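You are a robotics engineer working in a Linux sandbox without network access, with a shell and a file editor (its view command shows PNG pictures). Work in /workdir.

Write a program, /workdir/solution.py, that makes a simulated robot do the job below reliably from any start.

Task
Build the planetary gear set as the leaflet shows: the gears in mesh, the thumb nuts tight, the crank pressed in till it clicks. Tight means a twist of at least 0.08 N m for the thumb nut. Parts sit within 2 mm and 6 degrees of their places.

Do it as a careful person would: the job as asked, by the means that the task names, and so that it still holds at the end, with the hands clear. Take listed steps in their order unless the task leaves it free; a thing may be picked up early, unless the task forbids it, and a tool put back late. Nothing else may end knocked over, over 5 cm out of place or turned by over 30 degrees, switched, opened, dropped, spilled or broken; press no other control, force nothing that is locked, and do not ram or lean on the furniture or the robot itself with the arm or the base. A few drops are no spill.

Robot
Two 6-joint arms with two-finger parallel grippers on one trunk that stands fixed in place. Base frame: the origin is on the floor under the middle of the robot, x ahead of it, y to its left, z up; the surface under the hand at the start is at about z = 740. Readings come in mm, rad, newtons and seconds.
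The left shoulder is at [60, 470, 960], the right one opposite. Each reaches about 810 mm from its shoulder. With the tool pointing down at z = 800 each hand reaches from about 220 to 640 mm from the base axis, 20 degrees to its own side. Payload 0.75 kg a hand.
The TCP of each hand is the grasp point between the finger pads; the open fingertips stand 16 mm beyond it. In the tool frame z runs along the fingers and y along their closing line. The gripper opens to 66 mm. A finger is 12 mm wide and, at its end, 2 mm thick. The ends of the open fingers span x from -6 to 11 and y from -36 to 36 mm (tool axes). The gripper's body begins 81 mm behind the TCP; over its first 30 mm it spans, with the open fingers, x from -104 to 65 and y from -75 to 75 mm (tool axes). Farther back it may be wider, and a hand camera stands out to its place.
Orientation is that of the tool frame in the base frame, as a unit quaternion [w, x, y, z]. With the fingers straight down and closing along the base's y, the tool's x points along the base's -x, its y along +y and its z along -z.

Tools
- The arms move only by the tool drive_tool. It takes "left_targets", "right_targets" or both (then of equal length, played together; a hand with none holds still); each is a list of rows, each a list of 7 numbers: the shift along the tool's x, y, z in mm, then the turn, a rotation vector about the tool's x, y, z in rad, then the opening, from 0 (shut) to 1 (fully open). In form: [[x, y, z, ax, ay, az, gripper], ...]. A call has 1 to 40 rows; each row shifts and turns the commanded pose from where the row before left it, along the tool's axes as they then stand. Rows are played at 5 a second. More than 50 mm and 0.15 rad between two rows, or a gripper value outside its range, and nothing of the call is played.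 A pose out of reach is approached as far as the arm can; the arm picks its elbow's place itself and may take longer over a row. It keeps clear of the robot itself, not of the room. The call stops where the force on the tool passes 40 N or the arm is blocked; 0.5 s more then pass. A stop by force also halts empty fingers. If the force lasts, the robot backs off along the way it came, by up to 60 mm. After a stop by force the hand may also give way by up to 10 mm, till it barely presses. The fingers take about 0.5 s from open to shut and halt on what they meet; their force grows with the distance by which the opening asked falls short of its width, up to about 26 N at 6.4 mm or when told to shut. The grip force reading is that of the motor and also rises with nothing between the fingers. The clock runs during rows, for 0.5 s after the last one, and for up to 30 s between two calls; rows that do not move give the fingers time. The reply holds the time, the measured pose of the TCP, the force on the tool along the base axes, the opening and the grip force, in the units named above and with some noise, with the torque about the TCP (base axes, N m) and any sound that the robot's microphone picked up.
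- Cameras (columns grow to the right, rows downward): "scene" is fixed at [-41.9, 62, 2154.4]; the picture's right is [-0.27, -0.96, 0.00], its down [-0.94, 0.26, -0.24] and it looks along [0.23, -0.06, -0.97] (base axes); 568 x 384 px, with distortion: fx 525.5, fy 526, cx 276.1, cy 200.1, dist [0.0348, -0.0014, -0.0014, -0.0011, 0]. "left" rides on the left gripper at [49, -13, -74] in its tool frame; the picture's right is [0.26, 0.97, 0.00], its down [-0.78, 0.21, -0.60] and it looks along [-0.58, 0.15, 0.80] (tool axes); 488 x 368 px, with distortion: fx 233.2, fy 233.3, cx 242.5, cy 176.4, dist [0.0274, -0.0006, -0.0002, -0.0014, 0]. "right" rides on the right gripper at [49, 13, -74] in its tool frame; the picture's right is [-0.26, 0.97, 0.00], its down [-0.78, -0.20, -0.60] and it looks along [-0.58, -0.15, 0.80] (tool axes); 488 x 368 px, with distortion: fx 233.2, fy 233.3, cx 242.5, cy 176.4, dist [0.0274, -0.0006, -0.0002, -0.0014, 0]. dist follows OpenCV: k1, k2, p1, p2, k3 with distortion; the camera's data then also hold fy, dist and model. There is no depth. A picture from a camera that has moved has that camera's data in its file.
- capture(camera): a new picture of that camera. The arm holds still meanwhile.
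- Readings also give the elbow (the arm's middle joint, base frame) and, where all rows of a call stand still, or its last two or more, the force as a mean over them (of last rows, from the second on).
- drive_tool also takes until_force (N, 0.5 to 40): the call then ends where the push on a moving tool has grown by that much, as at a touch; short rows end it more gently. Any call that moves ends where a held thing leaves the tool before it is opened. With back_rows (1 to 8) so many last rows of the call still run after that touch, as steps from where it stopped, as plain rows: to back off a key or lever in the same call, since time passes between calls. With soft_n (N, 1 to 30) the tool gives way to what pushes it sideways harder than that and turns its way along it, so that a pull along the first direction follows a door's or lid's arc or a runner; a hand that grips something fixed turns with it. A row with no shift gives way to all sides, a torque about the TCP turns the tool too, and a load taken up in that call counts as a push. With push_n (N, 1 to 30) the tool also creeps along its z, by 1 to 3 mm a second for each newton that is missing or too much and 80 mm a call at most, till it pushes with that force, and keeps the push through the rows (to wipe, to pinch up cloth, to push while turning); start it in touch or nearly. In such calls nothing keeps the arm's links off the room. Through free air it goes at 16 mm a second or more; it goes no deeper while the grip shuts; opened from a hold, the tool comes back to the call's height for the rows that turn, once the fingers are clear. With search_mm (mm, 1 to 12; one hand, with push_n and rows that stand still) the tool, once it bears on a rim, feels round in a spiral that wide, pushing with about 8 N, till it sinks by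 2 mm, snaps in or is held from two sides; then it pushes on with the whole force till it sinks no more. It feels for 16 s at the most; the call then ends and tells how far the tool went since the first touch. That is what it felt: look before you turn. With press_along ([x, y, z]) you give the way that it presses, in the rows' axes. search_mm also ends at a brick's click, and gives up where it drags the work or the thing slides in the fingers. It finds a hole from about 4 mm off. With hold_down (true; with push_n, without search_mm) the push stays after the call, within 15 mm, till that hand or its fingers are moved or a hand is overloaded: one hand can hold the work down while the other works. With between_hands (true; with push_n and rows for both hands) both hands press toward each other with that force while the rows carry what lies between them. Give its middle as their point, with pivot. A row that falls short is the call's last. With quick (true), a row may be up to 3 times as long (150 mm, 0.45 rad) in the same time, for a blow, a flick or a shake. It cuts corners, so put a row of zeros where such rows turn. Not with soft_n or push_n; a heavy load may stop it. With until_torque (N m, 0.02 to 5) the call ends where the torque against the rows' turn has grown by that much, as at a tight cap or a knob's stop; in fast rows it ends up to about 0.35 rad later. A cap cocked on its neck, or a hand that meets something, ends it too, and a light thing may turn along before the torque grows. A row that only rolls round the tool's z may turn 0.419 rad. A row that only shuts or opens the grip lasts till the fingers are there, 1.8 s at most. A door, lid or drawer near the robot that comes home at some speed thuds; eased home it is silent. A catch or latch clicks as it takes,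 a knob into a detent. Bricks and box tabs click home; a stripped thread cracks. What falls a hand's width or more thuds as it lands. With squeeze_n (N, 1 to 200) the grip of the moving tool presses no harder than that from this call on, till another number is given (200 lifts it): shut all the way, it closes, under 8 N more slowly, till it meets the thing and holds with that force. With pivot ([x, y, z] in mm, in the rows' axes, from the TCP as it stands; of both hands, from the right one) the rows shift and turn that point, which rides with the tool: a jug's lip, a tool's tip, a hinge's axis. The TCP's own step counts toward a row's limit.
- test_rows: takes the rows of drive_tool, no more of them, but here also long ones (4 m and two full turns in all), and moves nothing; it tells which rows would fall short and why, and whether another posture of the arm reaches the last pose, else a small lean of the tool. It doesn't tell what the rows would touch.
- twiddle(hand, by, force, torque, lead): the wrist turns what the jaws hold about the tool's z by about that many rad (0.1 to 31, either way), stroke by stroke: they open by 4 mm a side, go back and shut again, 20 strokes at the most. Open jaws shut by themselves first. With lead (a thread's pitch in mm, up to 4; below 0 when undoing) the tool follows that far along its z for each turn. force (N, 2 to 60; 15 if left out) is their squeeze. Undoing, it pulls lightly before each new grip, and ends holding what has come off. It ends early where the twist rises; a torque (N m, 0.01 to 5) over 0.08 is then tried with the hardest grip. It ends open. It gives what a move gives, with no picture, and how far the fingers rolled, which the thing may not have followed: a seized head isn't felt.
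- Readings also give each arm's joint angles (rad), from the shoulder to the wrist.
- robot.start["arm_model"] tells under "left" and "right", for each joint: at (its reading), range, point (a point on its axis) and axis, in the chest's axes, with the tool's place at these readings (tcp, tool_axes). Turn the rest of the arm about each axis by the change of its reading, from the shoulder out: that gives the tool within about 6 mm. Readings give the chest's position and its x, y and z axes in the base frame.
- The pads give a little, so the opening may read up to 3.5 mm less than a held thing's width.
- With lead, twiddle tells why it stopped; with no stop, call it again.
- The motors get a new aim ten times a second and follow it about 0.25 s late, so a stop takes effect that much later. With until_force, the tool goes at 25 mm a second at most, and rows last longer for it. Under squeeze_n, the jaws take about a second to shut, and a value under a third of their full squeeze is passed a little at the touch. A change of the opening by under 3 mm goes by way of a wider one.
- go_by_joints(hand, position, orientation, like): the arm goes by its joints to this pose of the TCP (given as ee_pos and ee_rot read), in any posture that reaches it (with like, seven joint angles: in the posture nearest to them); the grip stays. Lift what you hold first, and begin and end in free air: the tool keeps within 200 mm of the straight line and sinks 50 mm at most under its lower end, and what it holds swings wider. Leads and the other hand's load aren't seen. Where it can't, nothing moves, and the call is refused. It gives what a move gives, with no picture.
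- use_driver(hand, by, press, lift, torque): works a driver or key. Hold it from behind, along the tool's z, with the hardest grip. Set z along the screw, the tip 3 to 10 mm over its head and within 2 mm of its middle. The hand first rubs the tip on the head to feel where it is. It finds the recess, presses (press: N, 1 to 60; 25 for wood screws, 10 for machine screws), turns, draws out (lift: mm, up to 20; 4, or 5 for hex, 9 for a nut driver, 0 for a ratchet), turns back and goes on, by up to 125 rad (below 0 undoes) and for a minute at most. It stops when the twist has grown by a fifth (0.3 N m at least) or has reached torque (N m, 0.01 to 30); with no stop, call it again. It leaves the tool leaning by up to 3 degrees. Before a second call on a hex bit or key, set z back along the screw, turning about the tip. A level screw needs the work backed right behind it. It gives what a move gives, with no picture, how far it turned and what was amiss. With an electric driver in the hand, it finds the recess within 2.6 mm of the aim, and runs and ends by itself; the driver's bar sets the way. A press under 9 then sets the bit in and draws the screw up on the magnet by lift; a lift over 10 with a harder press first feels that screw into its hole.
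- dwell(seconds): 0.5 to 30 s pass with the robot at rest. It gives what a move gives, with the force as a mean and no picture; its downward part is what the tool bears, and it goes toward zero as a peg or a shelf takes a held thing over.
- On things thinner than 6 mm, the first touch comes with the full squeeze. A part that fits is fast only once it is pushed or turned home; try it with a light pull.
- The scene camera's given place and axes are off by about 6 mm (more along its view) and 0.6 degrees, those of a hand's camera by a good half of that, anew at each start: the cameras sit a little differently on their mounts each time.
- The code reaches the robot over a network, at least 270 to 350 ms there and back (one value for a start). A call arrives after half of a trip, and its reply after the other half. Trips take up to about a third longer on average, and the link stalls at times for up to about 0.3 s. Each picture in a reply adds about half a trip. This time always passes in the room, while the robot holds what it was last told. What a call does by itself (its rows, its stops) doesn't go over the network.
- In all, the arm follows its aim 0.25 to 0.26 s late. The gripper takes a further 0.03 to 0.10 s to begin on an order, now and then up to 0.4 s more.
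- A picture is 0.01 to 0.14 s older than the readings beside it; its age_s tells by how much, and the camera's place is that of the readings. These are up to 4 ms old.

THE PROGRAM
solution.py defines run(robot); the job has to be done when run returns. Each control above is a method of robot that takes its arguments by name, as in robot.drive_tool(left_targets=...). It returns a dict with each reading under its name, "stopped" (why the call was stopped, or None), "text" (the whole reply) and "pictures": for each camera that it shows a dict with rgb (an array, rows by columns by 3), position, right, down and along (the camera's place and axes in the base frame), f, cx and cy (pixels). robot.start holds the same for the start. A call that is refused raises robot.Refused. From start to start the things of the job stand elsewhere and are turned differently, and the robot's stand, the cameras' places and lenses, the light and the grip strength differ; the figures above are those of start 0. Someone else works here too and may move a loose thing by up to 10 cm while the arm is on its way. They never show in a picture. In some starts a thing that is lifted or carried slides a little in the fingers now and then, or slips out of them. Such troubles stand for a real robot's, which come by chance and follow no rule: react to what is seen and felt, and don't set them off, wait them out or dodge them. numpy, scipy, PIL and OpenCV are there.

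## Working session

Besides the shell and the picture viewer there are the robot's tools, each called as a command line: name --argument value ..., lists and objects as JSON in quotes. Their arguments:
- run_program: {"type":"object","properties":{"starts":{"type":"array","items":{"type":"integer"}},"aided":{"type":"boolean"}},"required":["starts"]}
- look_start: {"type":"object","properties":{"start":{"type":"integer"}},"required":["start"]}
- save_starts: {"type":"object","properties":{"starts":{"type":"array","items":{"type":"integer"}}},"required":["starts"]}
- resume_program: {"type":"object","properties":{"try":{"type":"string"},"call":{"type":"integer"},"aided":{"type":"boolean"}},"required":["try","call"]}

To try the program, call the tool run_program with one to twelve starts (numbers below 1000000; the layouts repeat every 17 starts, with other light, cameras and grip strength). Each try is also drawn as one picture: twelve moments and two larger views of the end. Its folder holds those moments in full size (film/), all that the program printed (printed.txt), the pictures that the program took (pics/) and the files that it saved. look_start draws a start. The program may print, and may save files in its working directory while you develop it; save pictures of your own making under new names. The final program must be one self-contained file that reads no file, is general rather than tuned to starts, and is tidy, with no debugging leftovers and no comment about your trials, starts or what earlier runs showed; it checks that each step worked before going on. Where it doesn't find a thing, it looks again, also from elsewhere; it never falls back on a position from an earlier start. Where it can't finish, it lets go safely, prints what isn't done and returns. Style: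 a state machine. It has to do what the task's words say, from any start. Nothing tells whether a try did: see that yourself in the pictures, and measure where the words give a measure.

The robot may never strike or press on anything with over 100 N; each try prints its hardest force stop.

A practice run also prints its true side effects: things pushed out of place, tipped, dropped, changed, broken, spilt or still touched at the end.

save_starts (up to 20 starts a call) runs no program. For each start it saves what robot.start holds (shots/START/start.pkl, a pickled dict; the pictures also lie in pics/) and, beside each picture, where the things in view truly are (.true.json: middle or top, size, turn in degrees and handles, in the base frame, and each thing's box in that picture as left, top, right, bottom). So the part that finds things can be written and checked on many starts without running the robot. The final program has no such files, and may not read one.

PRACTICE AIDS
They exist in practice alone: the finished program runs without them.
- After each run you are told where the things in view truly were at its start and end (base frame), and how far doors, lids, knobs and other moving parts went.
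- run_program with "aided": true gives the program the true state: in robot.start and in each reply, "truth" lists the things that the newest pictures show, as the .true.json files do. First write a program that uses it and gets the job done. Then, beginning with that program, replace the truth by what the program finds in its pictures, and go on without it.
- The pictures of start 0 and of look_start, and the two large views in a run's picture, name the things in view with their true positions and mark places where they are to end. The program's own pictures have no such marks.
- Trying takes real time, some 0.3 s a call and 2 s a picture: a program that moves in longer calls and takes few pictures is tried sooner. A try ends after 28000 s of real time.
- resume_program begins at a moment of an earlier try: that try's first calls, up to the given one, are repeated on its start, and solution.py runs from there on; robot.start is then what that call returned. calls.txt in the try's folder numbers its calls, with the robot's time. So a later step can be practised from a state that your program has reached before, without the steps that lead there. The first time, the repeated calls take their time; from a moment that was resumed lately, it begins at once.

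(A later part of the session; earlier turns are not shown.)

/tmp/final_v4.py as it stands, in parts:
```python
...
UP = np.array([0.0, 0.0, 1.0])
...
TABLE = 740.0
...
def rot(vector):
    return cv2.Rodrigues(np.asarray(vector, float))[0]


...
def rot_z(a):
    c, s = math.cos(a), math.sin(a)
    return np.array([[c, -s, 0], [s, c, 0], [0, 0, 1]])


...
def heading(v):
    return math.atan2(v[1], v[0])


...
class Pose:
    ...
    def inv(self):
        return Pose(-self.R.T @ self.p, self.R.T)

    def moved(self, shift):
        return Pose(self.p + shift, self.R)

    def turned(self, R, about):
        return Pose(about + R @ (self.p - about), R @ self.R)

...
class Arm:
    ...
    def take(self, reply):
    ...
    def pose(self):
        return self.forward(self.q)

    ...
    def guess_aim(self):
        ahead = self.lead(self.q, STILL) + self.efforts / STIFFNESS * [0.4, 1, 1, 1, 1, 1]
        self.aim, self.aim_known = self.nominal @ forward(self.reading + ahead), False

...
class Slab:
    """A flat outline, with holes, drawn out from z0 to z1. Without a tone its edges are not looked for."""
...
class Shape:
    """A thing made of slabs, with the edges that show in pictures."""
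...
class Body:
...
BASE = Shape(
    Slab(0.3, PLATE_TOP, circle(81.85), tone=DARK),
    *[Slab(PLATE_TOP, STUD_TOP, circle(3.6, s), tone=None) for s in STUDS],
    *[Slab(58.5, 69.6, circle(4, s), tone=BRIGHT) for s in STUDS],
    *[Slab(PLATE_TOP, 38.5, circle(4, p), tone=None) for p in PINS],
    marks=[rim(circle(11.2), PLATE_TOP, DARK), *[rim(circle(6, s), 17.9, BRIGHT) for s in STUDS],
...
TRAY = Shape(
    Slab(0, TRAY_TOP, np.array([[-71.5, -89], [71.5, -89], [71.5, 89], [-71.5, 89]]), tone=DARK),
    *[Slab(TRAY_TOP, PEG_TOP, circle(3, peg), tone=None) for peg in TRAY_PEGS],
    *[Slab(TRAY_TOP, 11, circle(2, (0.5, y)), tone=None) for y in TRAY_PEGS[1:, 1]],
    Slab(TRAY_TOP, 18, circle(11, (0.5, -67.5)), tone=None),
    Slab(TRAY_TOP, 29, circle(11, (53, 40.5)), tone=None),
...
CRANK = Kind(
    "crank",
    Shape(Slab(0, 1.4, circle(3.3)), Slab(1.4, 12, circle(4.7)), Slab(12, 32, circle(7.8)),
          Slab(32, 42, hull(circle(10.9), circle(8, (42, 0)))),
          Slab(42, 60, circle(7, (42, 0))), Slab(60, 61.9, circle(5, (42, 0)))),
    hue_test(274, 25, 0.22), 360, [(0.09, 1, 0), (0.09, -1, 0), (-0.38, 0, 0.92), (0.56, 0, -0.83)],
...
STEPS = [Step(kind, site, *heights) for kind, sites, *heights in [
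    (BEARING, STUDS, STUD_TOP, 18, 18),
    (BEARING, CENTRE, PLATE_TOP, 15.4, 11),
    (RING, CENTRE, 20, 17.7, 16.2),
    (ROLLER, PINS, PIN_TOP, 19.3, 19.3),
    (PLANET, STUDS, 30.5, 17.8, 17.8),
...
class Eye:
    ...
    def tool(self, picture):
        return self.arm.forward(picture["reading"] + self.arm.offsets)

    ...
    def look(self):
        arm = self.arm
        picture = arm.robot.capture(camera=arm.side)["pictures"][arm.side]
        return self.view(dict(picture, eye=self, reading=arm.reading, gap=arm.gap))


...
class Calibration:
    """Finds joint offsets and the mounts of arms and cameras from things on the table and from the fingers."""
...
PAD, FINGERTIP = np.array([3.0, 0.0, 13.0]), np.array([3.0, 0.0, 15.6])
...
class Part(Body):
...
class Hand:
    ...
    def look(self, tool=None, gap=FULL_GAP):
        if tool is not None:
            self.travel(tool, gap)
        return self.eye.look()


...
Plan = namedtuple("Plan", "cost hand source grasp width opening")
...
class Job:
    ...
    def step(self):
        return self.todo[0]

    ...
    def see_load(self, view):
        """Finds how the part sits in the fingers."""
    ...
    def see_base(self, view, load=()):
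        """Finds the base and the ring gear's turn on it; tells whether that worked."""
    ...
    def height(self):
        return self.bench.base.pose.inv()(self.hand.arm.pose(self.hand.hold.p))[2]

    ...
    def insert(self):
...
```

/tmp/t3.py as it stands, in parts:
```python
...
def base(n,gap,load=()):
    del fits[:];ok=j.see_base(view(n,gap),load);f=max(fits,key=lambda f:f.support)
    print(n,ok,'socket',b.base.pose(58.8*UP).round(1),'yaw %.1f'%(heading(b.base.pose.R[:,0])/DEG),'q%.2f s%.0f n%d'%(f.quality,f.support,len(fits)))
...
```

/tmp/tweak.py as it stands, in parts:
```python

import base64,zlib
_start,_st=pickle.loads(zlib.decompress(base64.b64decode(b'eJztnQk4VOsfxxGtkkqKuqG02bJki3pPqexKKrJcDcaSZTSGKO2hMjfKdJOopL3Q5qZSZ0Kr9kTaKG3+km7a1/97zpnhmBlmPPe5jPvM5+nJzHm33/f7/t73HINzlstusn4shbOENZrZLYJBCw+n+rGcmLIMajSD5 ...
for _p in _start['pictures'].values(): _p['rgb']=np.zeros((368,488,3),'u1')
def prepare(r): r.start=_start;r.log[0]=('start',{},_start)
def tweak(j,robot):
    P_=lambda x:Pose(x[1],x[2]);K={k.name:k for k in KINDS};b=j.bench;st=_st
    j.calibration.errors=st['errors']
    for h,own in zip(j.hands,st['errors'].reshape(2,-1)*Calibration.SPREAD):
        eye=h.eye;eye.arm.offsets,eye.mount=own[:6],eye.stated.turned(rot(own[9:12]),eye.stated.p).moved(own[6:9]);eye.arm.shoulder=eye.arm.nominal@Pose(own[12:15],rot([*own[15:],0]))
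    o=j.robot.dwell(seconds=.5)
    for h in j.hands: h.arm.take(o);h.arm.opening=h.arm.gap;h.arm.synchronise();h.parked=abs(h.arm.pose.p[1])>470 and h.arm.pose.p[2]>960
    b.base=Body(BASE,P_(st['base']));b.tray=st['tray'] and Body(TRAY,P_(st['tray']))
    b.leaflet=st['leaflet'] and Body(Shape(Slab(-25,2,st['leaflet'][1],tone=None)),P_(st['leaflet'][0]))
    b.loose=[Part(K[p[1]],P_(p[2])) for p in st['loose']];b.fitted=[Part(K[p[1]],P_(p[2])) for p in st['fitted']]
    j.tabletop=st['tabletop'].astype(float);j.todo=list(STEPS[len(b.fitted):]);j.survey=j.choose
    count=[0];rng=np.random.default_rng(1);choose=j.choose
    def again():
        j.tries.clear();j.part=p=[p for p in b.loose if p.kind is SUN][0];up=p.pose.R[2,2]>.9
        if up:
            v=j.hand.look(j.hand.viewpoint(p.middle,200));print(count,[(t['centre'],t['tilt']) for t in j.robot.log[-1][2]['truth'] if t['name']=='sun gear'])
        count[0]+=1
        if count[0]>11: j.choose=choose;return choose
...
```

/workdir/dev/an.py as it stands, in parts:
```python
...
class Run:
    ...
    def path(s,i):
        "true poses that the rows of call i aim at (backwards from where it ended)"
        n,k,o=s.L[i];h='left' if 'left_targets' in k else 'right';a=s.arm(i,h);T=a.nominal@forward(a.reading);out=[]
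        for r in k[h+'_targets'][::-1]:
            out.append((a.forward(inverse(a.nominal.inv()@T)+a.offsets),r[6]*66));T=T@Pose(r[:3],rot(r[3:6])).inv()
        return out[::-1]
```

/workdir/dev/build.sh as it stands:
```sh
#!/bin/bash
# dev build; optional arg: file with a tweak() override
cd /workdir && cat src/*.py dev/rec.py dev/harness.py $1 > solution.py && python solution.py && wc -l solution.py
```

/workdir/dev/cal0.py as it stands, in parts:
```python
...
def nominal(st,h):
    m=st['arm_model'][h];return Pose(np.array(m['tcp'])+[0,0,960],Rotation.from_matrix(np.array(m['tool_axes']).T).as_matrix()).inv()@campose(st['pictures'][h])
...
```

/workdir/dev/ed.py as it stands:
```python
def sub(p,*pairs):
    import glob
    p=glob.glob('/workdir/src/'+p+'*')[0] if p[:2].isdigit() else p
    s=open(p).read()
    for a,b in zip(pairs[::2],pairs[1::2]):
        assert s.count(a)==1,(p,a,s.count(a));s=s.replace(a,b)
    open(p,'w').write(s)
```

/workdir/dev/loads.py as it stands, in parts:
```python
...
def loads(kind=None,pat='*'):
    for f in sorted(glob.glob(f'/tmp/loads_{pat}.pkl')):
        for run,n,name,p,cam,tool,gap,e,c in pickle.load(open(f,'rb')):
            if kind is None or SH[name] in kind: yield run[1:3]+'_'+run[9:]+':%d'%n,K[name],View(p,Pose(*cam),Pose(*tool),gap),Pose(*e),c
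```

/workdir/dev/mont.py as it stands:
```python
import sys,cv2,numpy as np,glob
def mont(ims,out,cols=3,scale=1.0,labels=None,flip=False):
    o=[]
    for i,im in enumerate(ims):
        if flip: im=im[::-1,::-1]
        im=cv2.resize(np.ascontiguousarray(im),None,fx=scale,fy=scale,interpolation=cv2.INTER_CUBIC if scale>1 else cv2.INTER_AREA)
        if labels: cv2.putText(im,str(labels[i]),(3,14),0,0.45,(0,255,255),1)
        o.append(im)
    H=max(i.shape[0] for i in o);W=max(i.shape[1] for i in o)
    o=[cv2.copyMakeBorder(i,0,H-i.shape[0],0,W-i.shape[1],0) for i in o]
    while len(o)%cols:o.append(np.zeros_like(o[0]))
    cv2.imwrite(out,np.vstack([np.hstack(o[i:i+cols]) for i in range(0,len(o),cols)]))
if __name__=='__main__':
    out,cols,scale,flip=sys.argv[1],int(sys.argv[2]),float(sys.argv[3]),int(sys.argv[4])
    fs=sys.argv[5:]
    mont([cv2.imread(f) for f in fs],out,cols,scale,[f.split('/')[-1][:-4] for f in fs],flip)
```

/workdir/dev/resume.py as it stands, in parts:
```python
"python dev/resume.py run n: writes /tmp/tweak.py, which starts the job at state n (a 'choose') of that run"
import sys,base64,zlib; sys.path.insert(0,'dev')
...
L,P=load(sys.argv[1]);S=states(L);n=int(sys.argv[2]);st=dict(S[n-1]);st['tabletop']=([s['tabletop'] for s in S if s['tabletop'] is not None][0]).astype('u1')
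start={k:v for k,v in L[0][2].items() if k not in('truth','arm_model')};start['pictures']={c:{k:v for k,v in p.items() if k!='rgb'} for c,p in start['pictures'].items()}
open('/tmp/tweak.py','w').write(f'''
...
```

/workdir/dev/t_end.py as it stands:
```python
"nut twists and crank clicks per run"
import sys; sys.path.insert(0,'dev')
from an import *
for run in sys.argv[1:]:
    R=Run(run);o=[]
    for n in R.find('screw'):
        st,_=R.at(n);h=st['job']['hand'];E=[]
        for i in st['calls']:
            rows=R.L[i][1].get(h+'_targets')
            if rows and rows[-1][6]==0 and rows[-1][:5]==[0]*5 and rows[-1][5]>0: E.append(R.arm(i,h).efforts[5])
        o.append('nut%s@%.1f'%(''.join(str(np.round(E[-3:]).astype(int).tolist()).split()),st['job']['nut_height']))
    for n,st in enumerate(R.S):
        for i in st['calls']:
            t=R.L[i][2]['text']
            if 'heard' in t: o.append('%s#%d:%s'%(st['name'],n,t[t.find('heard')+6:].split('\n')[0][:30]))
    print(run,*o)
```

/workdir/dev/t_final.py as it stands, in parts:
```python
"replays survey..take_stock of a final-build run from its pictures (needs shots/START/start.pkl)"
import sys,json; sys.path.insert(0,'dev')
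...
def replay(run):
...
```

View /workdir/v/a.png

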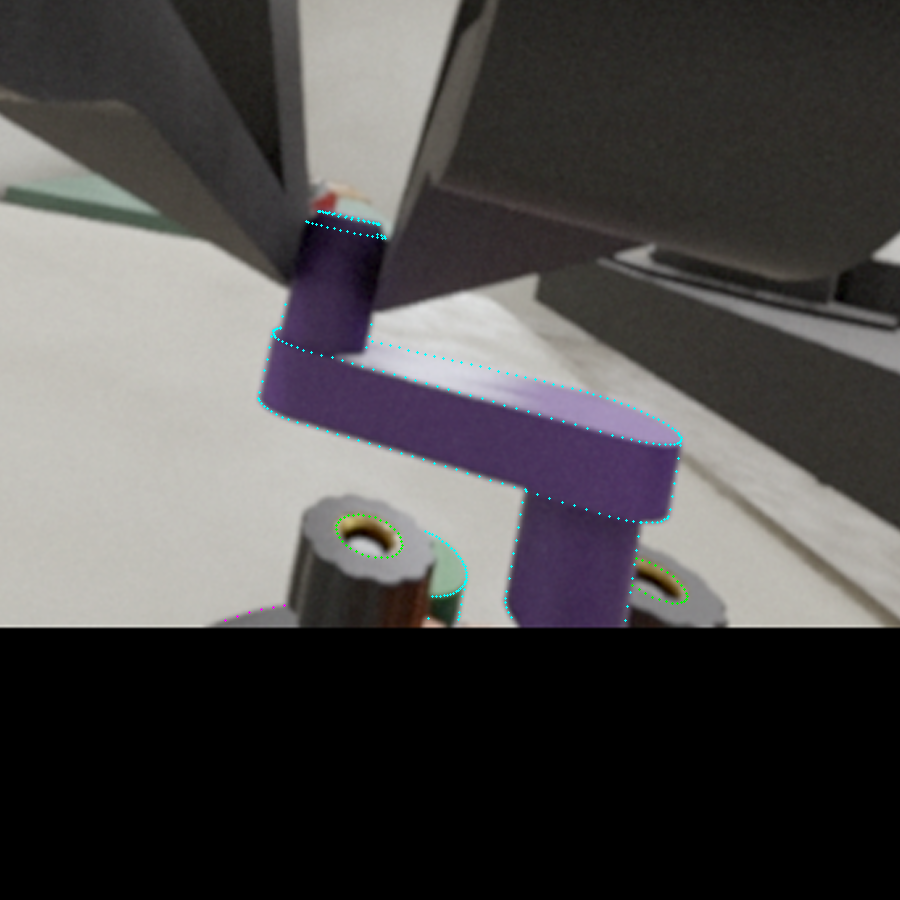

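```bash
cd /workdir && cp -r src /tmp/src_v4 && python - <<'E'
import sys; sys.path.insert(0,'dev')
from ed import sub
sub('90','''            if self.height() > max(height + 2.2, step.depth + 1.5):
''','''            if self.height() > max(height + 2.2, step.depth + 1.5):
                if step.kind is CRANK:
                    return  # it is held off its axis, so leaning on it may turn it in the fingers
''',
'''            if self.felt_home or self.height() < step.entry - 3:
''','''            if self.felt_home or self.height() < step.entry - 3 and step.kind is not CRANK:
''')
E
cat > /tmp/t4.py <<'E'
import sys,base64,zlib; sys.path.insert(0,'dev')
from t_final import *
j,V=replay('031_start148');b=j.bench;W={v.picture['n']:v for v in V}
def view(n,gap): p=dict(W[n].picture,gap=gap);return p['eye'].view(p)
b.loose=[];b.base.pose=Pose([403,-49,TABLE],rot_z(heading(np.array([429-403,-64+49,0]))))
b.fitted=[Part(s.kind,b.base.pose@Pose(s.site+s.seat*UP)) for s in STEPS[:-1]];j.todo=STEPS[-1:]
j.see_base(view('750',32))
v=view('773',12.6);pad=v.tool(PAD);T=Pose(pad,rot_z(heading(pad-b.base.pose.p)))@Pose([-42,0,-53])
j.hand=j.hands[0];j.part=Part(CRANK,T);j.hand.hold=v.tool.inv()@T;j.see_load(v);j.see_base(v,[Body(CRANK.shape,v.tool@j.hand.hold)])
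pl=lambda x:('pose',x.p,x.R)
st=dict(errors=j.calibration.errors,base=pl(b.base.pose),tray=pl(b.tray.pose),leaflet=(pl(b.leaflet.pose),b.leaflet.shape.slabs[0].loops[0]),tabletop=j.tabletop.astype('u1'),hold=pl(j.hand.hold))
start={k:v for k,v in j.robot.start.items() if k not in('truth','arm_model')};start['pictures']={c:{k:v for k,v in p.items() if k!='rgb'} for c,p in start['pictures'].items()}
open('/tmp/tweak.py','w').write(f'''
import base64,zlib
_start,_st=pickle.loads(zlib.decompress(base64.b64decode({base64.b64encode(zlib.compress(pickle.dumps((start,st))))!r})))
for _p in _start['pictures'].values(): _p['rgb']=np.zeros((368,488,3),'u1')
def prepare(r): r.start=_start;r.log[0]=('start',{{}},_start)
def tweak(j,robot):
    P_=lambda x:Pose(x[1],x[2]);b=j.bench;st=_st
    j.calibration.errors=st['errors']
    for h,own in zip(j.hands,st['errors'].reshape(2,-1)*Calibration.SPREAD):
        eye=h.eye;eye.arm.offsets,eye.mount=own[:6],eye.stated.turned(rot(own[9:12]),eye.stated.p).moved(own[6:9]);eye.arm.shoulder=eye.arm.nominal@Pose(own[12:15],rot([*own[15:],0]))
    o=j.robot.dwell(seconds=.5)
    for h in j.hands: h.arm.take(o);h.arm.opening=h.arm.gap;h.arm.guess_aim()
    l,r=j.hands;r.parked=True;l.arm.opening=0
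    b.base=Body(BASE,P_(st['base']));b.tray=Body(TRAY,P_(st['tray']))
    b.leaflet=Body(Shape(Slab(-25,2,st['leaflet'][1],tone=None)),P_(st['leaflet'][0]))
    b.fitted=[Part(s.kind,b.base.pose@Pose(s.site+s.seat*UP)) for s in STEPS[:-1]];j.todo=STEPS[-1:]
    j.tabletop=st['tabletop'].astype(float);j.hand=l;l.hold=P_(st['hold']);j.part=l.load=Part(CRANK,l.arm.pose@l.hold)
    j.plan=Plan(0,l,j.part.pose,l.hold.inv(),14,26);j.survey=j.carry
    print('height',round(j.height(),1),'off',(j.part.pose.p-b.base.pose.p).round(1),o['left_ft_force'],o['left_finger_gap'])
    l.look()
''')
E
OMP_NUM_THREADS=1 python /tmp/t4.py && bash dev/build.sh /tmp/tweak.py
```

```text
2225 solution.py
```

resume_program --try "031_start148" --call 719

```text
start 148: the program ran to its end; ended at 1481 s after 42 calls; force stops 0; side effects: none; picture: runs/033_start148/film.png
truly, at the start (base frame, mm): gear set base middle [421.0, -42.0, 775.0], turned -112.0 degrees; ball bearing middle [438.0, 279.0, 756.0], turned -100.0 degrees; ball bearing middle [430.0, 235.0, 756.0], turned -100.0 degrees; ball bearing middle [422.0, 190.0, 756.0], turned -100.0 degrees; ball bearing middle [415.0, 146.0, 756.0], turned -100.0 degrees; ring gear middle [521.0, -232.0, 747.0], turned -92.0 degrees; planet gear middle [570.0, -328.0, 751.0], turned 177.0 degrees; spacer sleeve middle [547.0, 342.0, 753.0], turned 117.0 degrees; planet gear middle [526.0, -398.0, 751.0], turned 174.0 degrees; spacer sleeve middle [480.0, 188.0, 759.0], turned 72.0 degrees; planet gear middle [231.0, -323.0, 751.0], turned -175.0 degrees; spacer sleeve middle [255.0, -56.0, 753.0], turned 146.0 degrees; guide roller middle [561.0, 67.0, 750.0], turned -80.0 degrees; guide roller middle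 [335.0, 253.0, 750.0], turned 138.0 degrees; guide roller middle [278.0, 178.0, 750.0], turned -156.0 degrees; sun gear middle [310.0, 106.0, 763.0], turned -99.0 degrees
truly, at the end (base frame, mm): gear set base middle [403.0, -49.0, 775.0], turned -119.0 degrees; ring gear middle [403.0, -49.0, 763.0], turned -46.0 degrees; planet gear middle [377.0, -65.0, 769.0], turned -143.0 degrees; planet gear middle [402.0, -19.0, 769.0], turned -145.0 degrees; planet gear middle [429.0, -64.0, 769.0], turned -83.0 degrees; spacer sleeve middle [402.0, -20.0, 778.0], turned 133.0 degrees; guide roller middle [404.0, -114.0, 770.0], turned -83.0 degrees; guide roller middle [458.0, -15.0, 770.0], turned -129.0 degrees; guide roller middle [345.0, -18.0, 770.0], turned -160.0 degrees; sun gear middle [402.0, -49.0, 776.0], turned -142.0 degrees; spider plate middle [396.0, -53.0, 795.0], turned 121.0 degrees; thumb nut middle [377.0, -65.0, 807.0], turned -62.0 degrees; thumb nut middle [429.0, -64.0, 807.0], turned 25.0 degrees; thumb nut middle [402.0, -19.0, 807.0], turned 15.0 degrees; crank middle [396.0, -29.0, 818.0], turned 108.0 degrees; peg board middle [475.0, 204.0, 764.0], turned -100.0 degrees
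height 58.8 off [ 4.4 -1.7 58.8] [-6.3, 5.0, 6.6] 12.7
```

```bash
cd /workdir && python dev/brief.py 033_start148:0-20; python dev/t_end.py 033_start148; cat src/*.py > solution.py && python solution.py && cp solution.py /tmp/final_v5.py && diff /tmp/final_v4.py solution.py
```

```text
033_start148 0:carry(1420s) 1:sight(0s load0.86 b0.70) 2:insert(19s peck1 rock0 h-1.1) 3:release(2s) 4:press(31s) 5:inspect(2s b0.58 site0.77@0.6) 6:tick_off(0s) 
7:choose(cra r 0s) 8:finish(7s)
033_start148 press#4: snap
1948a1949,1950
>                 if step.kind is CRANK:
>                     return  # it is held off its axis, so leaning on it may turn it in the fingers
1963c1965
<             if self.felt_home or self.height() < step.entry - 3:
---
>             if self.felt_home or self.height() < step.entry - 3 and step.kind is not CRANK:
```

run_program --starts '[151,152,153,154,155,156,157,165]'

```text
start 151: the program ran to its end; ended at 1585 s after 792 calls; force stops 0; side effects: none; picture: runs/034_start151/film.png
truly, at the start (base frame, mm): gear set base middle [423.0, 27.0, 775.0], turned -178.0 degrees; ball bearing middle [411.0, 286.0, 756.0], turned -88.0 degrees; ball bearing middle [412.0, 241.0, 756.0], turned -88.0 degrees; ball bearing middle [414.0, 196.0, 756.0], turned -88.0 degrees; ball bearing middle [415.0, 151.0, 756.0], turned -88.0 degrees; ring gear middle [517.0, -157.0, 747.0], turned -77.0 degrees; planet gear middle [229.0, -321.0, 751.0], turned -48.0 degrees; spacer sleeve middle [467.0, 184.0, 759.0], turned 97.0 degrees; planet gear middle [350.0, -365.0, 751.0], turned -3.0 degrees; spacer sleeve middle [360.0, 135.0, 753.0], turned 10.0 degrees; planet gear middle [472.0, -312.0, 751.0], turned 78.0 degrees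; spacer sleeve middle [290.0, 330.0, 753.0], turned -14.0 degrees; guide roller middle [514.0, 382.0, 750.0], turned 147.0 degrees; guide roller middle [218.0, 307.0, 750.0], turned -29.0 degrees; guide roller middle [601.0, 185.0, 750.0], turned -1.0 degrees; sun gear middle [317.0, 209.0, 763.0], turned -104.0 degrees
truly, at the end (base frame, mm): gear set base middle [382.0, -22.0, 775.0], turned -171.0 degrees; ring gear middle [382.0, -22.0, 763.0], turned -33.0 degrees; planet gear middle [387.0, -51.0, 769.0], turned -44.0 degrees; planet gear middle [354.0, -10.0, 769.0], turned 37.0 degrees; planet gear middle [406.0, -3.0, 769.0], turned 117.0 degrees; guide roller middle [372.0, 43.0, 770.0], turned 109.0 degrees; guide roller middle [443.0, -45.0, 770.0], turned 116.0 degrees; guide roller middle [331.0, -62.0, 770.0], turned -29.0 degrees; sun gear middle [383.0, -22.0, 776.0], turned 177.0 degrees; spider plate middle [384.0, -29.0, 795.0], turned -171.0 degrees; thumb nut middle [354.0, -11.0, 807.0], turned 80.0 degrees; thumb nut middle [387.0, -51.0, 807.0], turned 13.0 degrees; thumb nut middle [406.0, -3.0, 807.0], turned 16.0 degrees; crank middle [399.0, -9.0, 818.0], turned 37.0 degrees; peg board middle [462.0, 220.0, 764.0], turned -89.0 degrees

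start 152: the program ran to its end; ended at 1661 s after 836 calls; force stops 0; side effects: none; picture: runs/034_start152/film.png
truly, at the start (base frame, mm): gear set base middle [603.0, 52.0, 775.0], turned -78.0 degrees; ball bearing middle [568.0, 355.0, 756.0], turned -83.0 degrees; ball bearing middle [573.0, 310.0, 756.0], turned -83.0 degrees; ball bearing middle [579.0, 265.0, 756.0], turned -83.0 degrees; ball bearing middle [584.0, 221.0, 756.0], turned -83.0 degrees; ring gear middle [611.0, -150.0, 747.0], turned -149.0 degrees; planet gear middle [359.0, 50.0, 751.0], turned -162.0 degrees; spacer sleeve middle [670.0, 231.0, 759.0], turned -6.0 degrees; planet gear middle [498.0, -371.0, 751.0], turned -124.0 degrees; spacer sleeve middle [371.0, 272.0, 753.0], turned 55.0 degrees; planet gear middle [318.0, -217.0, 751.0], turned 9.0 degrees; spacer sleeve middle [399.0, 238.0, 753.0], turned 24.0 degrees; guide roller middle [412.0, -8.0, 750.0], turned -108.0 degrees; guide roller middle [462.0, 213.0, 750.0], turned -135.0 degrees; guide roller middle [446.0, 436.0, 750.0], turned -116.0 degrees; sun gear middle [476.0, 279.0, 763.0], turned -47.0 degrees
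truly, at the end (base frame, mm): gear set base middle [387.0, 48.0, 775.0], turned -78.0 degrees; ball bearing middle [387.0, 48.0, 755.0], turned 82.0 degrees; ring gear middle [387.0, 48.0, 763.0], turned -130.0 degrees; planet gear middle [367.0, 70.0, 769.0], turned -156.0 degrees; planet gear middle [378.0, 20.0, 769.0], turned -77.0 degrees; spacer sleeve middle [367.0, 70.0, 778.0], turned 29.0 degrees; planet gear middle [417.0, 54.0, 769.0], turned 102.0 degrees; spacer sleeve middle [378.0, 20.0, 778.0], turned 16.0 degrees; guide roller middle [323.0, 34.0, 770.0], turned -99.0 degrees; guide roller middle [431.0, 0.0, 770.0], turned -133.0 degrees; guide roller middle [407.0, 110.0, 770.0], turned -165.0 degrees; sun gear middle [388.0, 48.0, 776.0], turned -139.0 degrees; spider plate middle [383.0, 53.0, 795.0], turned 42.0 degrees; thumb nut middle [367.0, 70.0, 807.0], turned 61.0 degrees; thumb nut middle [416.0, 55.0, 807.0], turned 19.0 degrees; thumb nut middle [378.0, 20.0, 807.0], turned -32.0 degrees

start 153: the program ran to its end; ended at 691 s after 235 calls; force stops 0; side effects: none; picture: runs/034_start153/film.png
truly, at the start (base frame, mm): gear set base middle [459.0, 47.0, 775.0], turned -92.0 degrees; ball bearing middle [404.0, 352.0, 756.0], turned -90.0 degrees; ball bearing middle [404.0, 307.0, 756.0], turned -90.0 degrees; ball bearing middle [404.0, 262.0, 756.0], turned -90.0 degrees; ball bearing middle [404.0, 217.0, 756.0], turned -90.0 degrees; ring gear middle [465.0, -135.0, 747.0], turned -62.0 degrees; planet gear middle [614.0, -241.0, 751.0], turned -119.0 degrees; spacer sleeve middle [568.0, 167.0, 753.0], turned -58.0 degrees; planet gear middle [326.0, -108.0, 751.0], turned -80.0 degrees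; spacer sleeve middle [321.0, 135.0, 753.0], turned -133.0 degrees; planet gear middle [373.0, -341.0, 751.0], turned 29.0 degrees; spacer sleeve middle [288.0, 22.0, 753.0], turned -159.0 degrees; guide roller middle [290.0, 408.0, 750.0], turned 167.0 degrees; guide roller middle [439.0, 443.0, 750.0], turned 20.0 degrees; sun gear middle [242.0, 227.0, 763.0], turned -119.0 degrees; spider plate middle [266.0, -345.0, 744.0], turned -168.0 degrees
truly, at the end (base frame, mm): gear set base middle [418.0, 43.0, 775.0], turned -84.0 degrees; ball bearing middle [418.0, 42.0, 755.0], turned -77.0 degrees; ball bearing middle [448.0, 46.0, 762.0], turned -116.0 degrees; ball bearing middle [400.0, 67.0, 762.0], turned -108.0 degrees; ball bearing middle [406.0, 15.0, 762.0], turned -113.0 degrees; ring gear middle [465.0, -135.0, 747.0], turned -62.0 degrees; planet gear middle [614.0, -241.0, 751.0], turned -119.0 degrees; spacer sleeve middle [568.0, 167.0, 753.0], turned -58.0 degrees; planet gear middle [326.0, -108.0, 751.0], turned -80.0 degrees; spacer sleeve middle [321.0, 135.0, 753.0], turned -133.0 degrees; planet gear middle [373.0, -341.0, 751.0], turned 29.0 degrees; spacer sleeve middle [288.0, 22.0, 753.0], turned -159.0 degrees; guide roller middle [226.0, 308.0, 750.0], turned -117.0 degrees; guide roller middle [290.0, 408.0, 750.0], turned 167.0 degrees; guide roller middle [439.0, 443.0, 750.0], turned 20.0 degrees; sun gear middle [242.0, 227.0, 763.0], turned -119.0 degrees
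Not fitted: 1 x ball bearing
Not fitted: 1 x ring gear
Not fitted: 3 x guide roller
Not fitted: 3 x planet gear
Not fitted: 1 x sun gear
Not fitted: 3 x spacer sleeve
Not fitted: 1 x spider plate
Not fitted: 3 x thumb nut
Not fitted: 1 x crank

start 154: the program ran to its end; ended at 1419 s after 738 calls; force stops 0; side effects: none; picture: runs/034_start154/film.png
truly, at the start (base frame, mm): gear set base middle [479.0, 29.0, 775.0], turned -84.0 degrees; ball bearing middle [452.0, 364.0, 756.0], turned -92.0 degrees; ball bearing middle [451.0, 319.0, 756.0], turned -92.0 degrees; ball bearing middle [450.0, 274.0, 756.0], turned -92.0 degrees; ball bearing middle [449.0, 229.0, 756.0], turned -92.0 degrees; ring gear middle [508.0, -142.0, 747.0], turned -100.0 degrees; planet gear middle [377.0, -165.0, 751.0], turned 174.0 degrees; spacer sleeve middle [413.0, 152.0, 753.0], turned 75.0 degrees; planet gear middle [288.0, -126.0, 751.0], turned 96.0 degrees; spacer sleeve middle [630.0, 144.0, 753.0], turned 4.0 degrees; planet gear middle [616.0, 2.0, 751.0], turned -78.0 degrees; spacer sleeve middle [285.0, 298.0, 753.0], turned -4.0 degrees; guide roller middle [393.0, 422.0, 750.0], turned 169.0 degrees; guide roller middle [615.0, 317.0, 750.0], turned -72.0 degrees; guide roller middle [389.0, 242.0, 750.0], turned 170.0 degrees; sun gear middle [292.0, 143.0, 763.0], turned 109.0 degrees
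truly, at the end (base frame, mm): gear set base middle [402.0, -38.0, 775.0], turned -97.0 degrees; ring gear middle [403.0, -38.0, 763.0], turned -99.0 degrees; planet gear middle [391.0, -10.0, 769.0], turned -163.0 degrees; spacer sleeve middle [391.0, -11.0, 778.0], turned 74.0 degrees; planet gear middle [385.0, -62.0, 769.0], turned 77.0 degrees; planet gear middle [433.0, -42.0, 769.0], turned -123.0 degrees; guide roller middle [442.0, 14.0, 770.0], turned -112.0 degrees; guide roller middle [428.0, -98.0, 770.0], turned -50.0 degrees; guide roller middle [338.0, -30.0, 770.0], turned 128.0 degrees; sun gear middle [402.0, -39.0, 776.0], turned 153.0 degrees; spider plate middle [410.0, -40.0, 795.0], turned -97.0 degrees; thumb nut middle [384.0, -62.0, 807.0], turned 74.0 degrees; thumb nut middle [432.0, -41.0, 807.0], turned 58.0 degrees; thumb nut middle [390.0, -10.0, 807.0], turned -13.0 degrees; crank middle [399.0, -59.0, 818.0], turned -98.0 degrees; peg board middle [500.0, 295.0, 764.0], turned -92.0 degrees

start 155: the program ran to its end; ended at 1534 s after 770 calls; force stops 0; side effects: none; picture: runs/034_start155/film.png
truly, at the start (base frame, mm): gear set base middle [534.0, 91.0, 775.0], turned -85.0 degrees; ball bearing middle [504.0, 402.0, 756.0], turned -90.0 degrees; ball bearing middle [504.0, 357.0, 756.0], turned -90.0 degrees; ball bearing middle [504.0, 313.0, 756.0], turned -92.0 degrees; ball bearing middle [504.0, 268.0, 756.0], turned -90.0 degrees; ring gear middle [622.0, -101.0, 747.0], turned -116.0 degrees; planet gear middle [427.0, 269.0, 751.0], turned 20.0 degrees; spacer sleeve middle [669.0, 210.0, 753.0], turned 54.0 degrees; planet gear middle [524.0, -247.0, 751.0], turned 67.0 degrees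; spacer sleeve middle [680.0, 130.0, 753.0], turned -133.0 degrees; planet gear middle [459.0, -52.0, 751.0], turned 25.0 degrees; spacer sleeve middle [551.0, 370.0, 759.0], turned 104.0 degrees; guide roller middle [352.0, 162.0, 750.0], turned -170.0 degrees; guide roller middle [391.0, -20.0, 750.0], turned 7.0 degrees; guide roller middle [398.0, 354.0, 750.0], turned -5.0 degrees; sun gear middle [608.0, 214.0, 763.0], turned 48.0 degrees
truly, at the end (base frame, mm): gear set base middle [389.0, 51.0, 775.0], turned -75.0 degrees; ring gear middle [388.0, 51.0, 763.0], turned -52.0 degrees; planet gear middle [417.0, 59.0, 769.0], turned -13.0 degrees; planet gear middle [381.0, 22.0, 769.0], turned 108.0 degrees; planet gear middle [367.0, 72.0, 769.0], turned 28.0 degrees; guide roller middle [405.0, 114.0, 770.0], turned -169.0 degrees; guide roller middle [326.0, 34.0, 770.0], turned 18.0 degrees; guide roller middle [435.0, 5.0, 770.0], turned -38.0 degrees; spider plate middle [396.0, 54.0, 795.0], turned -75.0 degrees; thumb nut middle [368.0, 72.0, 807.0], turned -59.0 degrees; thumb nut middle [418.0, 59.0, 807.0], turned -27.0 degrees; thumb nut middle [381.0, 22.0, 807.0], turned -153.0 degrees; crank middle [378.0, 70.0, 818.0], turned 120.0 degrees; peg board middle [553.0, 335.0, 764.0], turned -90.0 degrees

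start 156: the program ran to its end; ended at 1531 s after 737 calls; force stops 0; side effects: none; picture: runs/034_start156/film.png
truly, at the start (base frame, mm): gear set base middle [388.0, 29.0, 775.0], turned -96.0 degrees; ball bearing middle [306.0, 321.0, 756.0], turned -90.0 degrees; ball bearing middle [306.0, 276.0, 756.0], turned -90.0 degrees; ball bearing middle [306.0, 231.0, 756.0], turned -90.0 degrees; ball bearing middle [306.0, 186.0, 756.0], turned -90.0 degrees; ring gear middle [418.0, -140.0, 747.0], turned -175.0 degrees; planet gear middle [245.0, -154.0, 751.0], turned 72.0 degrees; spacer sleeve middle [530.0, 229.0, 753.0], turned 91.0 degrees; planet gear middle [405.0, -306.0, 751.0], turned 31.0 degrees; spacer sleeve middle [516.0, -22.0, 753.0], turned 99.0 degrees; planet gear middle [315.0, -326.0, 751.0], turned 151.0 degrees; spacer sleeve middle [273.0, 380.0, 753.0], turned 109.0 degrees; guide roller middle [465.0, 171.0, 750.0], turned -78.0 degrees; guide roller middle [249.0, 271.0, 750.0], turned -83.0 degrees; guide roller middle [225.0, 342.0, 750.0], turned -175.0 degrees; sun gear middle [500.0, 320.0, 763.0], turned -49.0 degrees
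truly, at the end (base frame, mm): gear set base middle [388.0, 30.0, 775.0], turned -97.0 degrees; ring gear middle [388.0, 30.0, 763.0], turned 148.0 degrees; planet gear middle [370.0, 6.0, 769.0], turned 56.0 degrees; planet gear middle [376.0, 58.0, 769.0], turned -5.0 degrees; planet gear middle [418.0, 26.0, 769.0], turned 36.0 degrees; guide roller middle [323.0, 38.0, 770.0], turned -116.0 degrees; guide roller middle [414.0, -30.0, 770.0], turned 29.0 degrees; guide roller middle [427.0, 82.0, 770.0], turned -136.0 degrees; spider plate middle [395.0, 29.0, 795.0], turned -97.0 degrees; thumb nut middle [418.0, 27.0, 807.0], turned -102.0 degrees; thumb nut middle [376.0, 58.0, 807.0], turned 29.0 degrees; thumb nut middle [370.0, 6.0, 807.0], turned 50.0 degrees; crank middle [372.0, 44.0, 818.0], turned 137.0 degrees; peg board middle [355.0, 254.0, 764.0], turned -90.0 degrees

start 157: the program ran to its end; ended at 1503 s after 822 calls; force stops 0; side effects: none; picture: runs/034_start157/film.png
truly, at the start (base frame, mm): gear set base middle [471.0, -11.0, 775.0], turned -89.0 degrees; ball bearing middle [454.0, 302.0, 756.0], turned -90.0 degrees; ball bearing middle [454.0, 257.0, 756.0], turned -90.0 degrees; ball bearing middle [454.0, 212.0, 756.0], turned -90.0 degrees; ball bearing middle [454.0, 167.0, 756.0], turned -90.0 degrees; ring gear middle [465.0, -222.0, 747.0], turned 136.0 degrees; planet gear middle [611.0, 9.0, 751.0], turned 135.0 degrees; spacer sleeve middle [609.0, 235.0, 753.0], turned -36.0 degrees; planet gear middle [432.0, -364.0, 751.0], turned 7.0 degrees; spacer sleeve middle [376.0, 344.0, 753.0], turned 165.0 degrees; planet gear middle [454.0, -441.0, 751.0], turned 124.0 degrees; spacer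 sleeve middle [349.0, -31.0, 753.0], turned 58.0 degrees; guide roller middle [314.0, 105.0, 750.0], turned -65.0 degrees; guide roller middle [340.0, -101.0, 750.0], turned 67.0 degrees; guide roller middle [286.0, 219.0, 750.0], turned -15.0 degrees; sun gear middle [681.0, 139.0, 763.0], turned 107.0 degrees
truly, at the end (base frame, mm): gear set base middle [390.0, -45.0, 775.0], turned -77.0 degrees; ring gear middle [390.0, -45.0, 763.0], turned 127.0 degrees; planet gear middle [420.0, -38.0, 769.0], turned 86.0 degrees; planet gear middle [381.0, -73.0, 769.0], turned 49.0 degrees; planet gear middle [369.0, -23.0, 769.0], turned 166.0 degrees; spacer sleeve middle [370.0, -23.0, 778.0], turned 55.0 degrees; guide roller middle [435.0, -92.0, 770.0], turned -122.0 degrees; guide roller middle [327.0, -60.0, 770.0], turned 71.0 degrees; guide roller middle [409.0, 18.0, 770.0], turned -18.0 degrees; sun gear middle [390.0, -45.0, 776.0], turned 37.0 degrees; spider plate middle [388.0, -52.0, 795.0], turned 163.0 degrees; thumb nut middle [370.0, -23.0, 807.0], turned -10.0 degrees; thumb nut middle [419.0, -38.0, 807.0], turned -166.0 degrees; thumb nut middle [382.0, -73.0, 807.0], turned 58.0 degrees; crank middle [388.0, -66.0, 818.0], turned -95.0 degrees; peg board middle [503.0, 235.0, 764.0], turned -90.0 degrees

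start 165: the program ran to its end; ended at 1425 s after 732 calls; force stops 0; side effects: none; picture: runs/034_start165/film.png
truly, at the start (base frame, mm): gear set base middle [421.0, -42.0, 775.0], turned -112.0 degrees; ball bearing middle [438.0, 279.0, 756.0], turned -100.0 degrees; ball bearing middle [430.0, 235.0, 756.0], turned -100.0 degrees; ball bearing middle [422.0, 190.0, 756.0], turned -100.0 degrees; ball bearing middle [415.0, 146.0, 756.0], turned -100.0 degrees; ring gear middle [521.0, -232.0, 747.0], turned -92.0 degrees; planet gear middle [570.0, -328.0, 751.0], turned 177.0 degrees; spacer sleeve middle [547.0, 342.0, 753.0], turned 117.0 degrees; planet gear middle [526.0, -398.0, 751.0], turned 174.0 degrees; spacer sleeve middle [480.0, 188.0, 759.0], turned 72.0 degrees; planet gear middle [231.0, -323.0, 751.0], turned -175.0 degrees; spacer sleeve middle [255.0, -56.0, 753.0], turned 146.0 degrees; guide roller middle [561.0, 67.0, 750.0], turned -80.0 degrees; guide roller middle [335.0, 253.0, 750.0], turned 138.0 degrees; guide roller middle [278.0, 178.0, 750.0], turned -156.0 degrees; sun gear middle [310.0, 106.0, 763.0], turned -99.0 degrees
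truly, at the end (base frame, mm): gear set base middle [402.0, -44.0, 775.0], turned -117.0 degrees; ring gear middle [403.0, -44.0, 763.0], turned -43.0 degrees; planet gear middle [377.0, -61.0, 769.0], turned -160.0 degrees; spacer sleeve middle [429.0, -58.0, 778.0], turned 104.0 degrees; planet gear middle [430.0, -58.0, 769.0], turned 120.0 degrees; guide roller middle [406.0, -110.0, 770.0], turned -90.0 degrees; guide roller middle [457.0, -8.0, 770.0], turned 20.0 degrees; sun gear middle [403.0, -44.0, 776.0], turned -111.0 degrees; spider plate middle [396.0, -48.0, 795.0], turned 123.0 degrees; thumb nut middle [377.0, -61.0, 807.0], turned 1.0 degrees; thumb nut middle [429.0, -58.0, 807.0], turned 25.0 degrees; crank middle [423.0, -48.0, 818.0], turned -12.0 degrees; peg board middle [479.0, 203.0, 764.0], turned -100.0 degrees
```

```bash
cd /workdir; md5sum solution.py /tmp/final_v5.py; for s in 151 152 153 154 155 156 157 165; do echo "== $s $(head -2 runs/034_start$s/printed.txt | tr '\n' ';')"; done; python dev/mont.py v/b.png 4 0.7 1 $(for s in 151 152 154 155 156 157 165; do ls runs/034_start$s/pics/*.png | tail -1; done); grep capture runs/034_start153/calls.txt | sed -n 31,75p | awk '{printf "%s@%s ",$1,$2}'; echo; python dev/mont.py v/a.png 5 0.62 1 $(ls runs/034_start153/pics/*.png | grep -v /000_ | sed -n 43,57p)
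```

```text
8cac3557528c0fa72e77f20335ccbcf4  solution.py
8cac3557528c0fa72e77f20335ccbcf4  /tmp/final_v5.py
== 151 
== 152 
== 153 Not fitted: 1 x ball bearing;Not fitted: 1 x ring gear;
== 154 
== 155 
== 156 
== 157 
== 165 
78@165.2 80@168.4 84@180.4 86@183.4 90@194.8 97@207.3 105@221.4 107@224.9 113@236.4 123@252.8 125@257.2 130@268.1 141@285.6 143@291.3 150@305.0 163@328.6 165@332.7 167@370.0 169@399.9 171@404.1 173@410.6 175@418.7 177@421.9 179@425.1 181@428.0 183@430.9 185@434.0 187@437.1 189@440.4 191@443.4 195@451.5 197@454.6 199@457.8 201@460.7 203@463.7 205@466.9 207@470.1 209@473.2 211@476.1 213@513.7 215@549.4 217@583.5 219@617.2 221@639.3 223@644.6 
```

View /workdir/v/b.png

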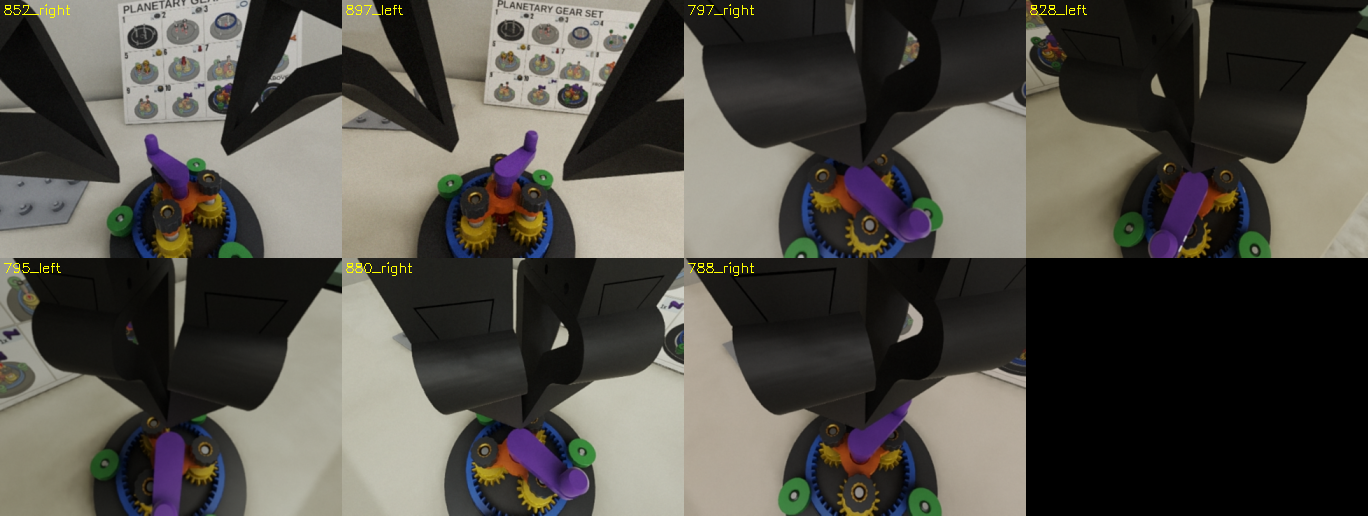

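View /workdir/v/a.png

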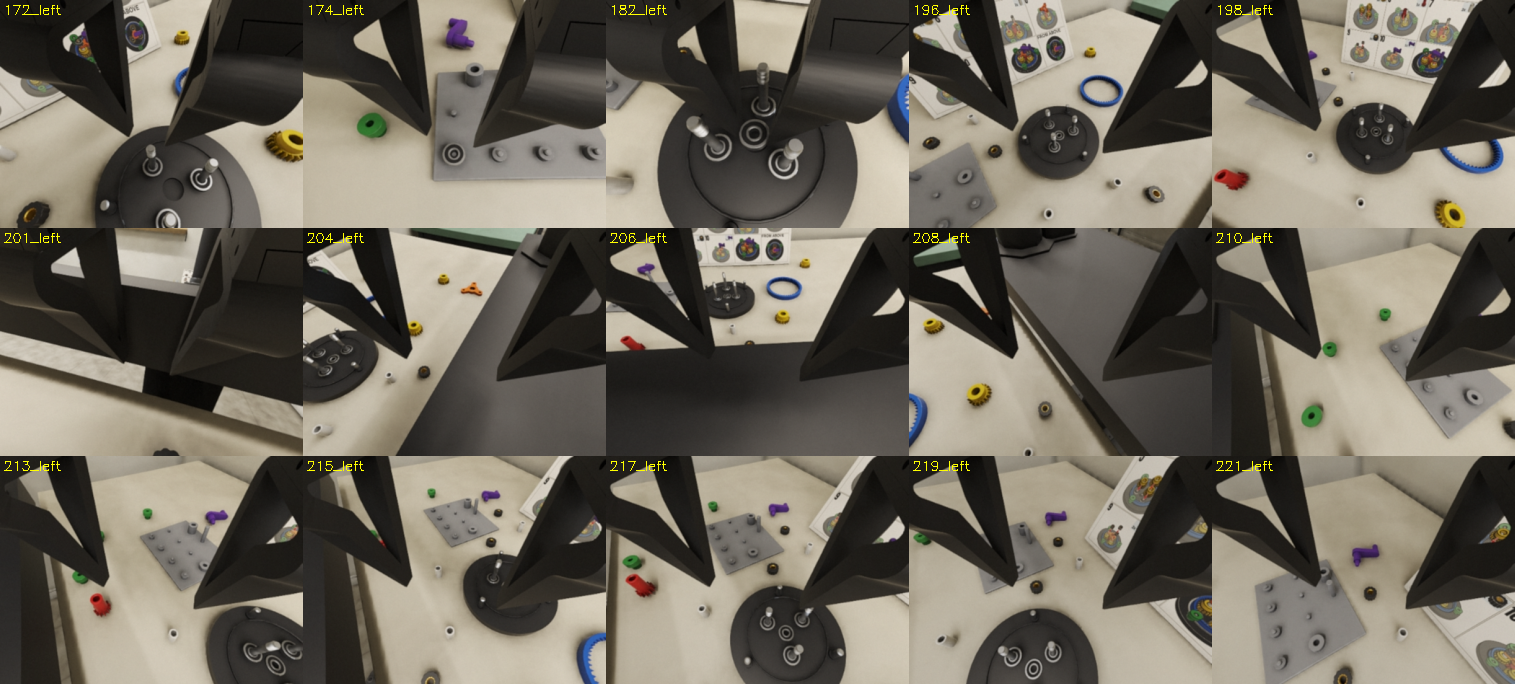

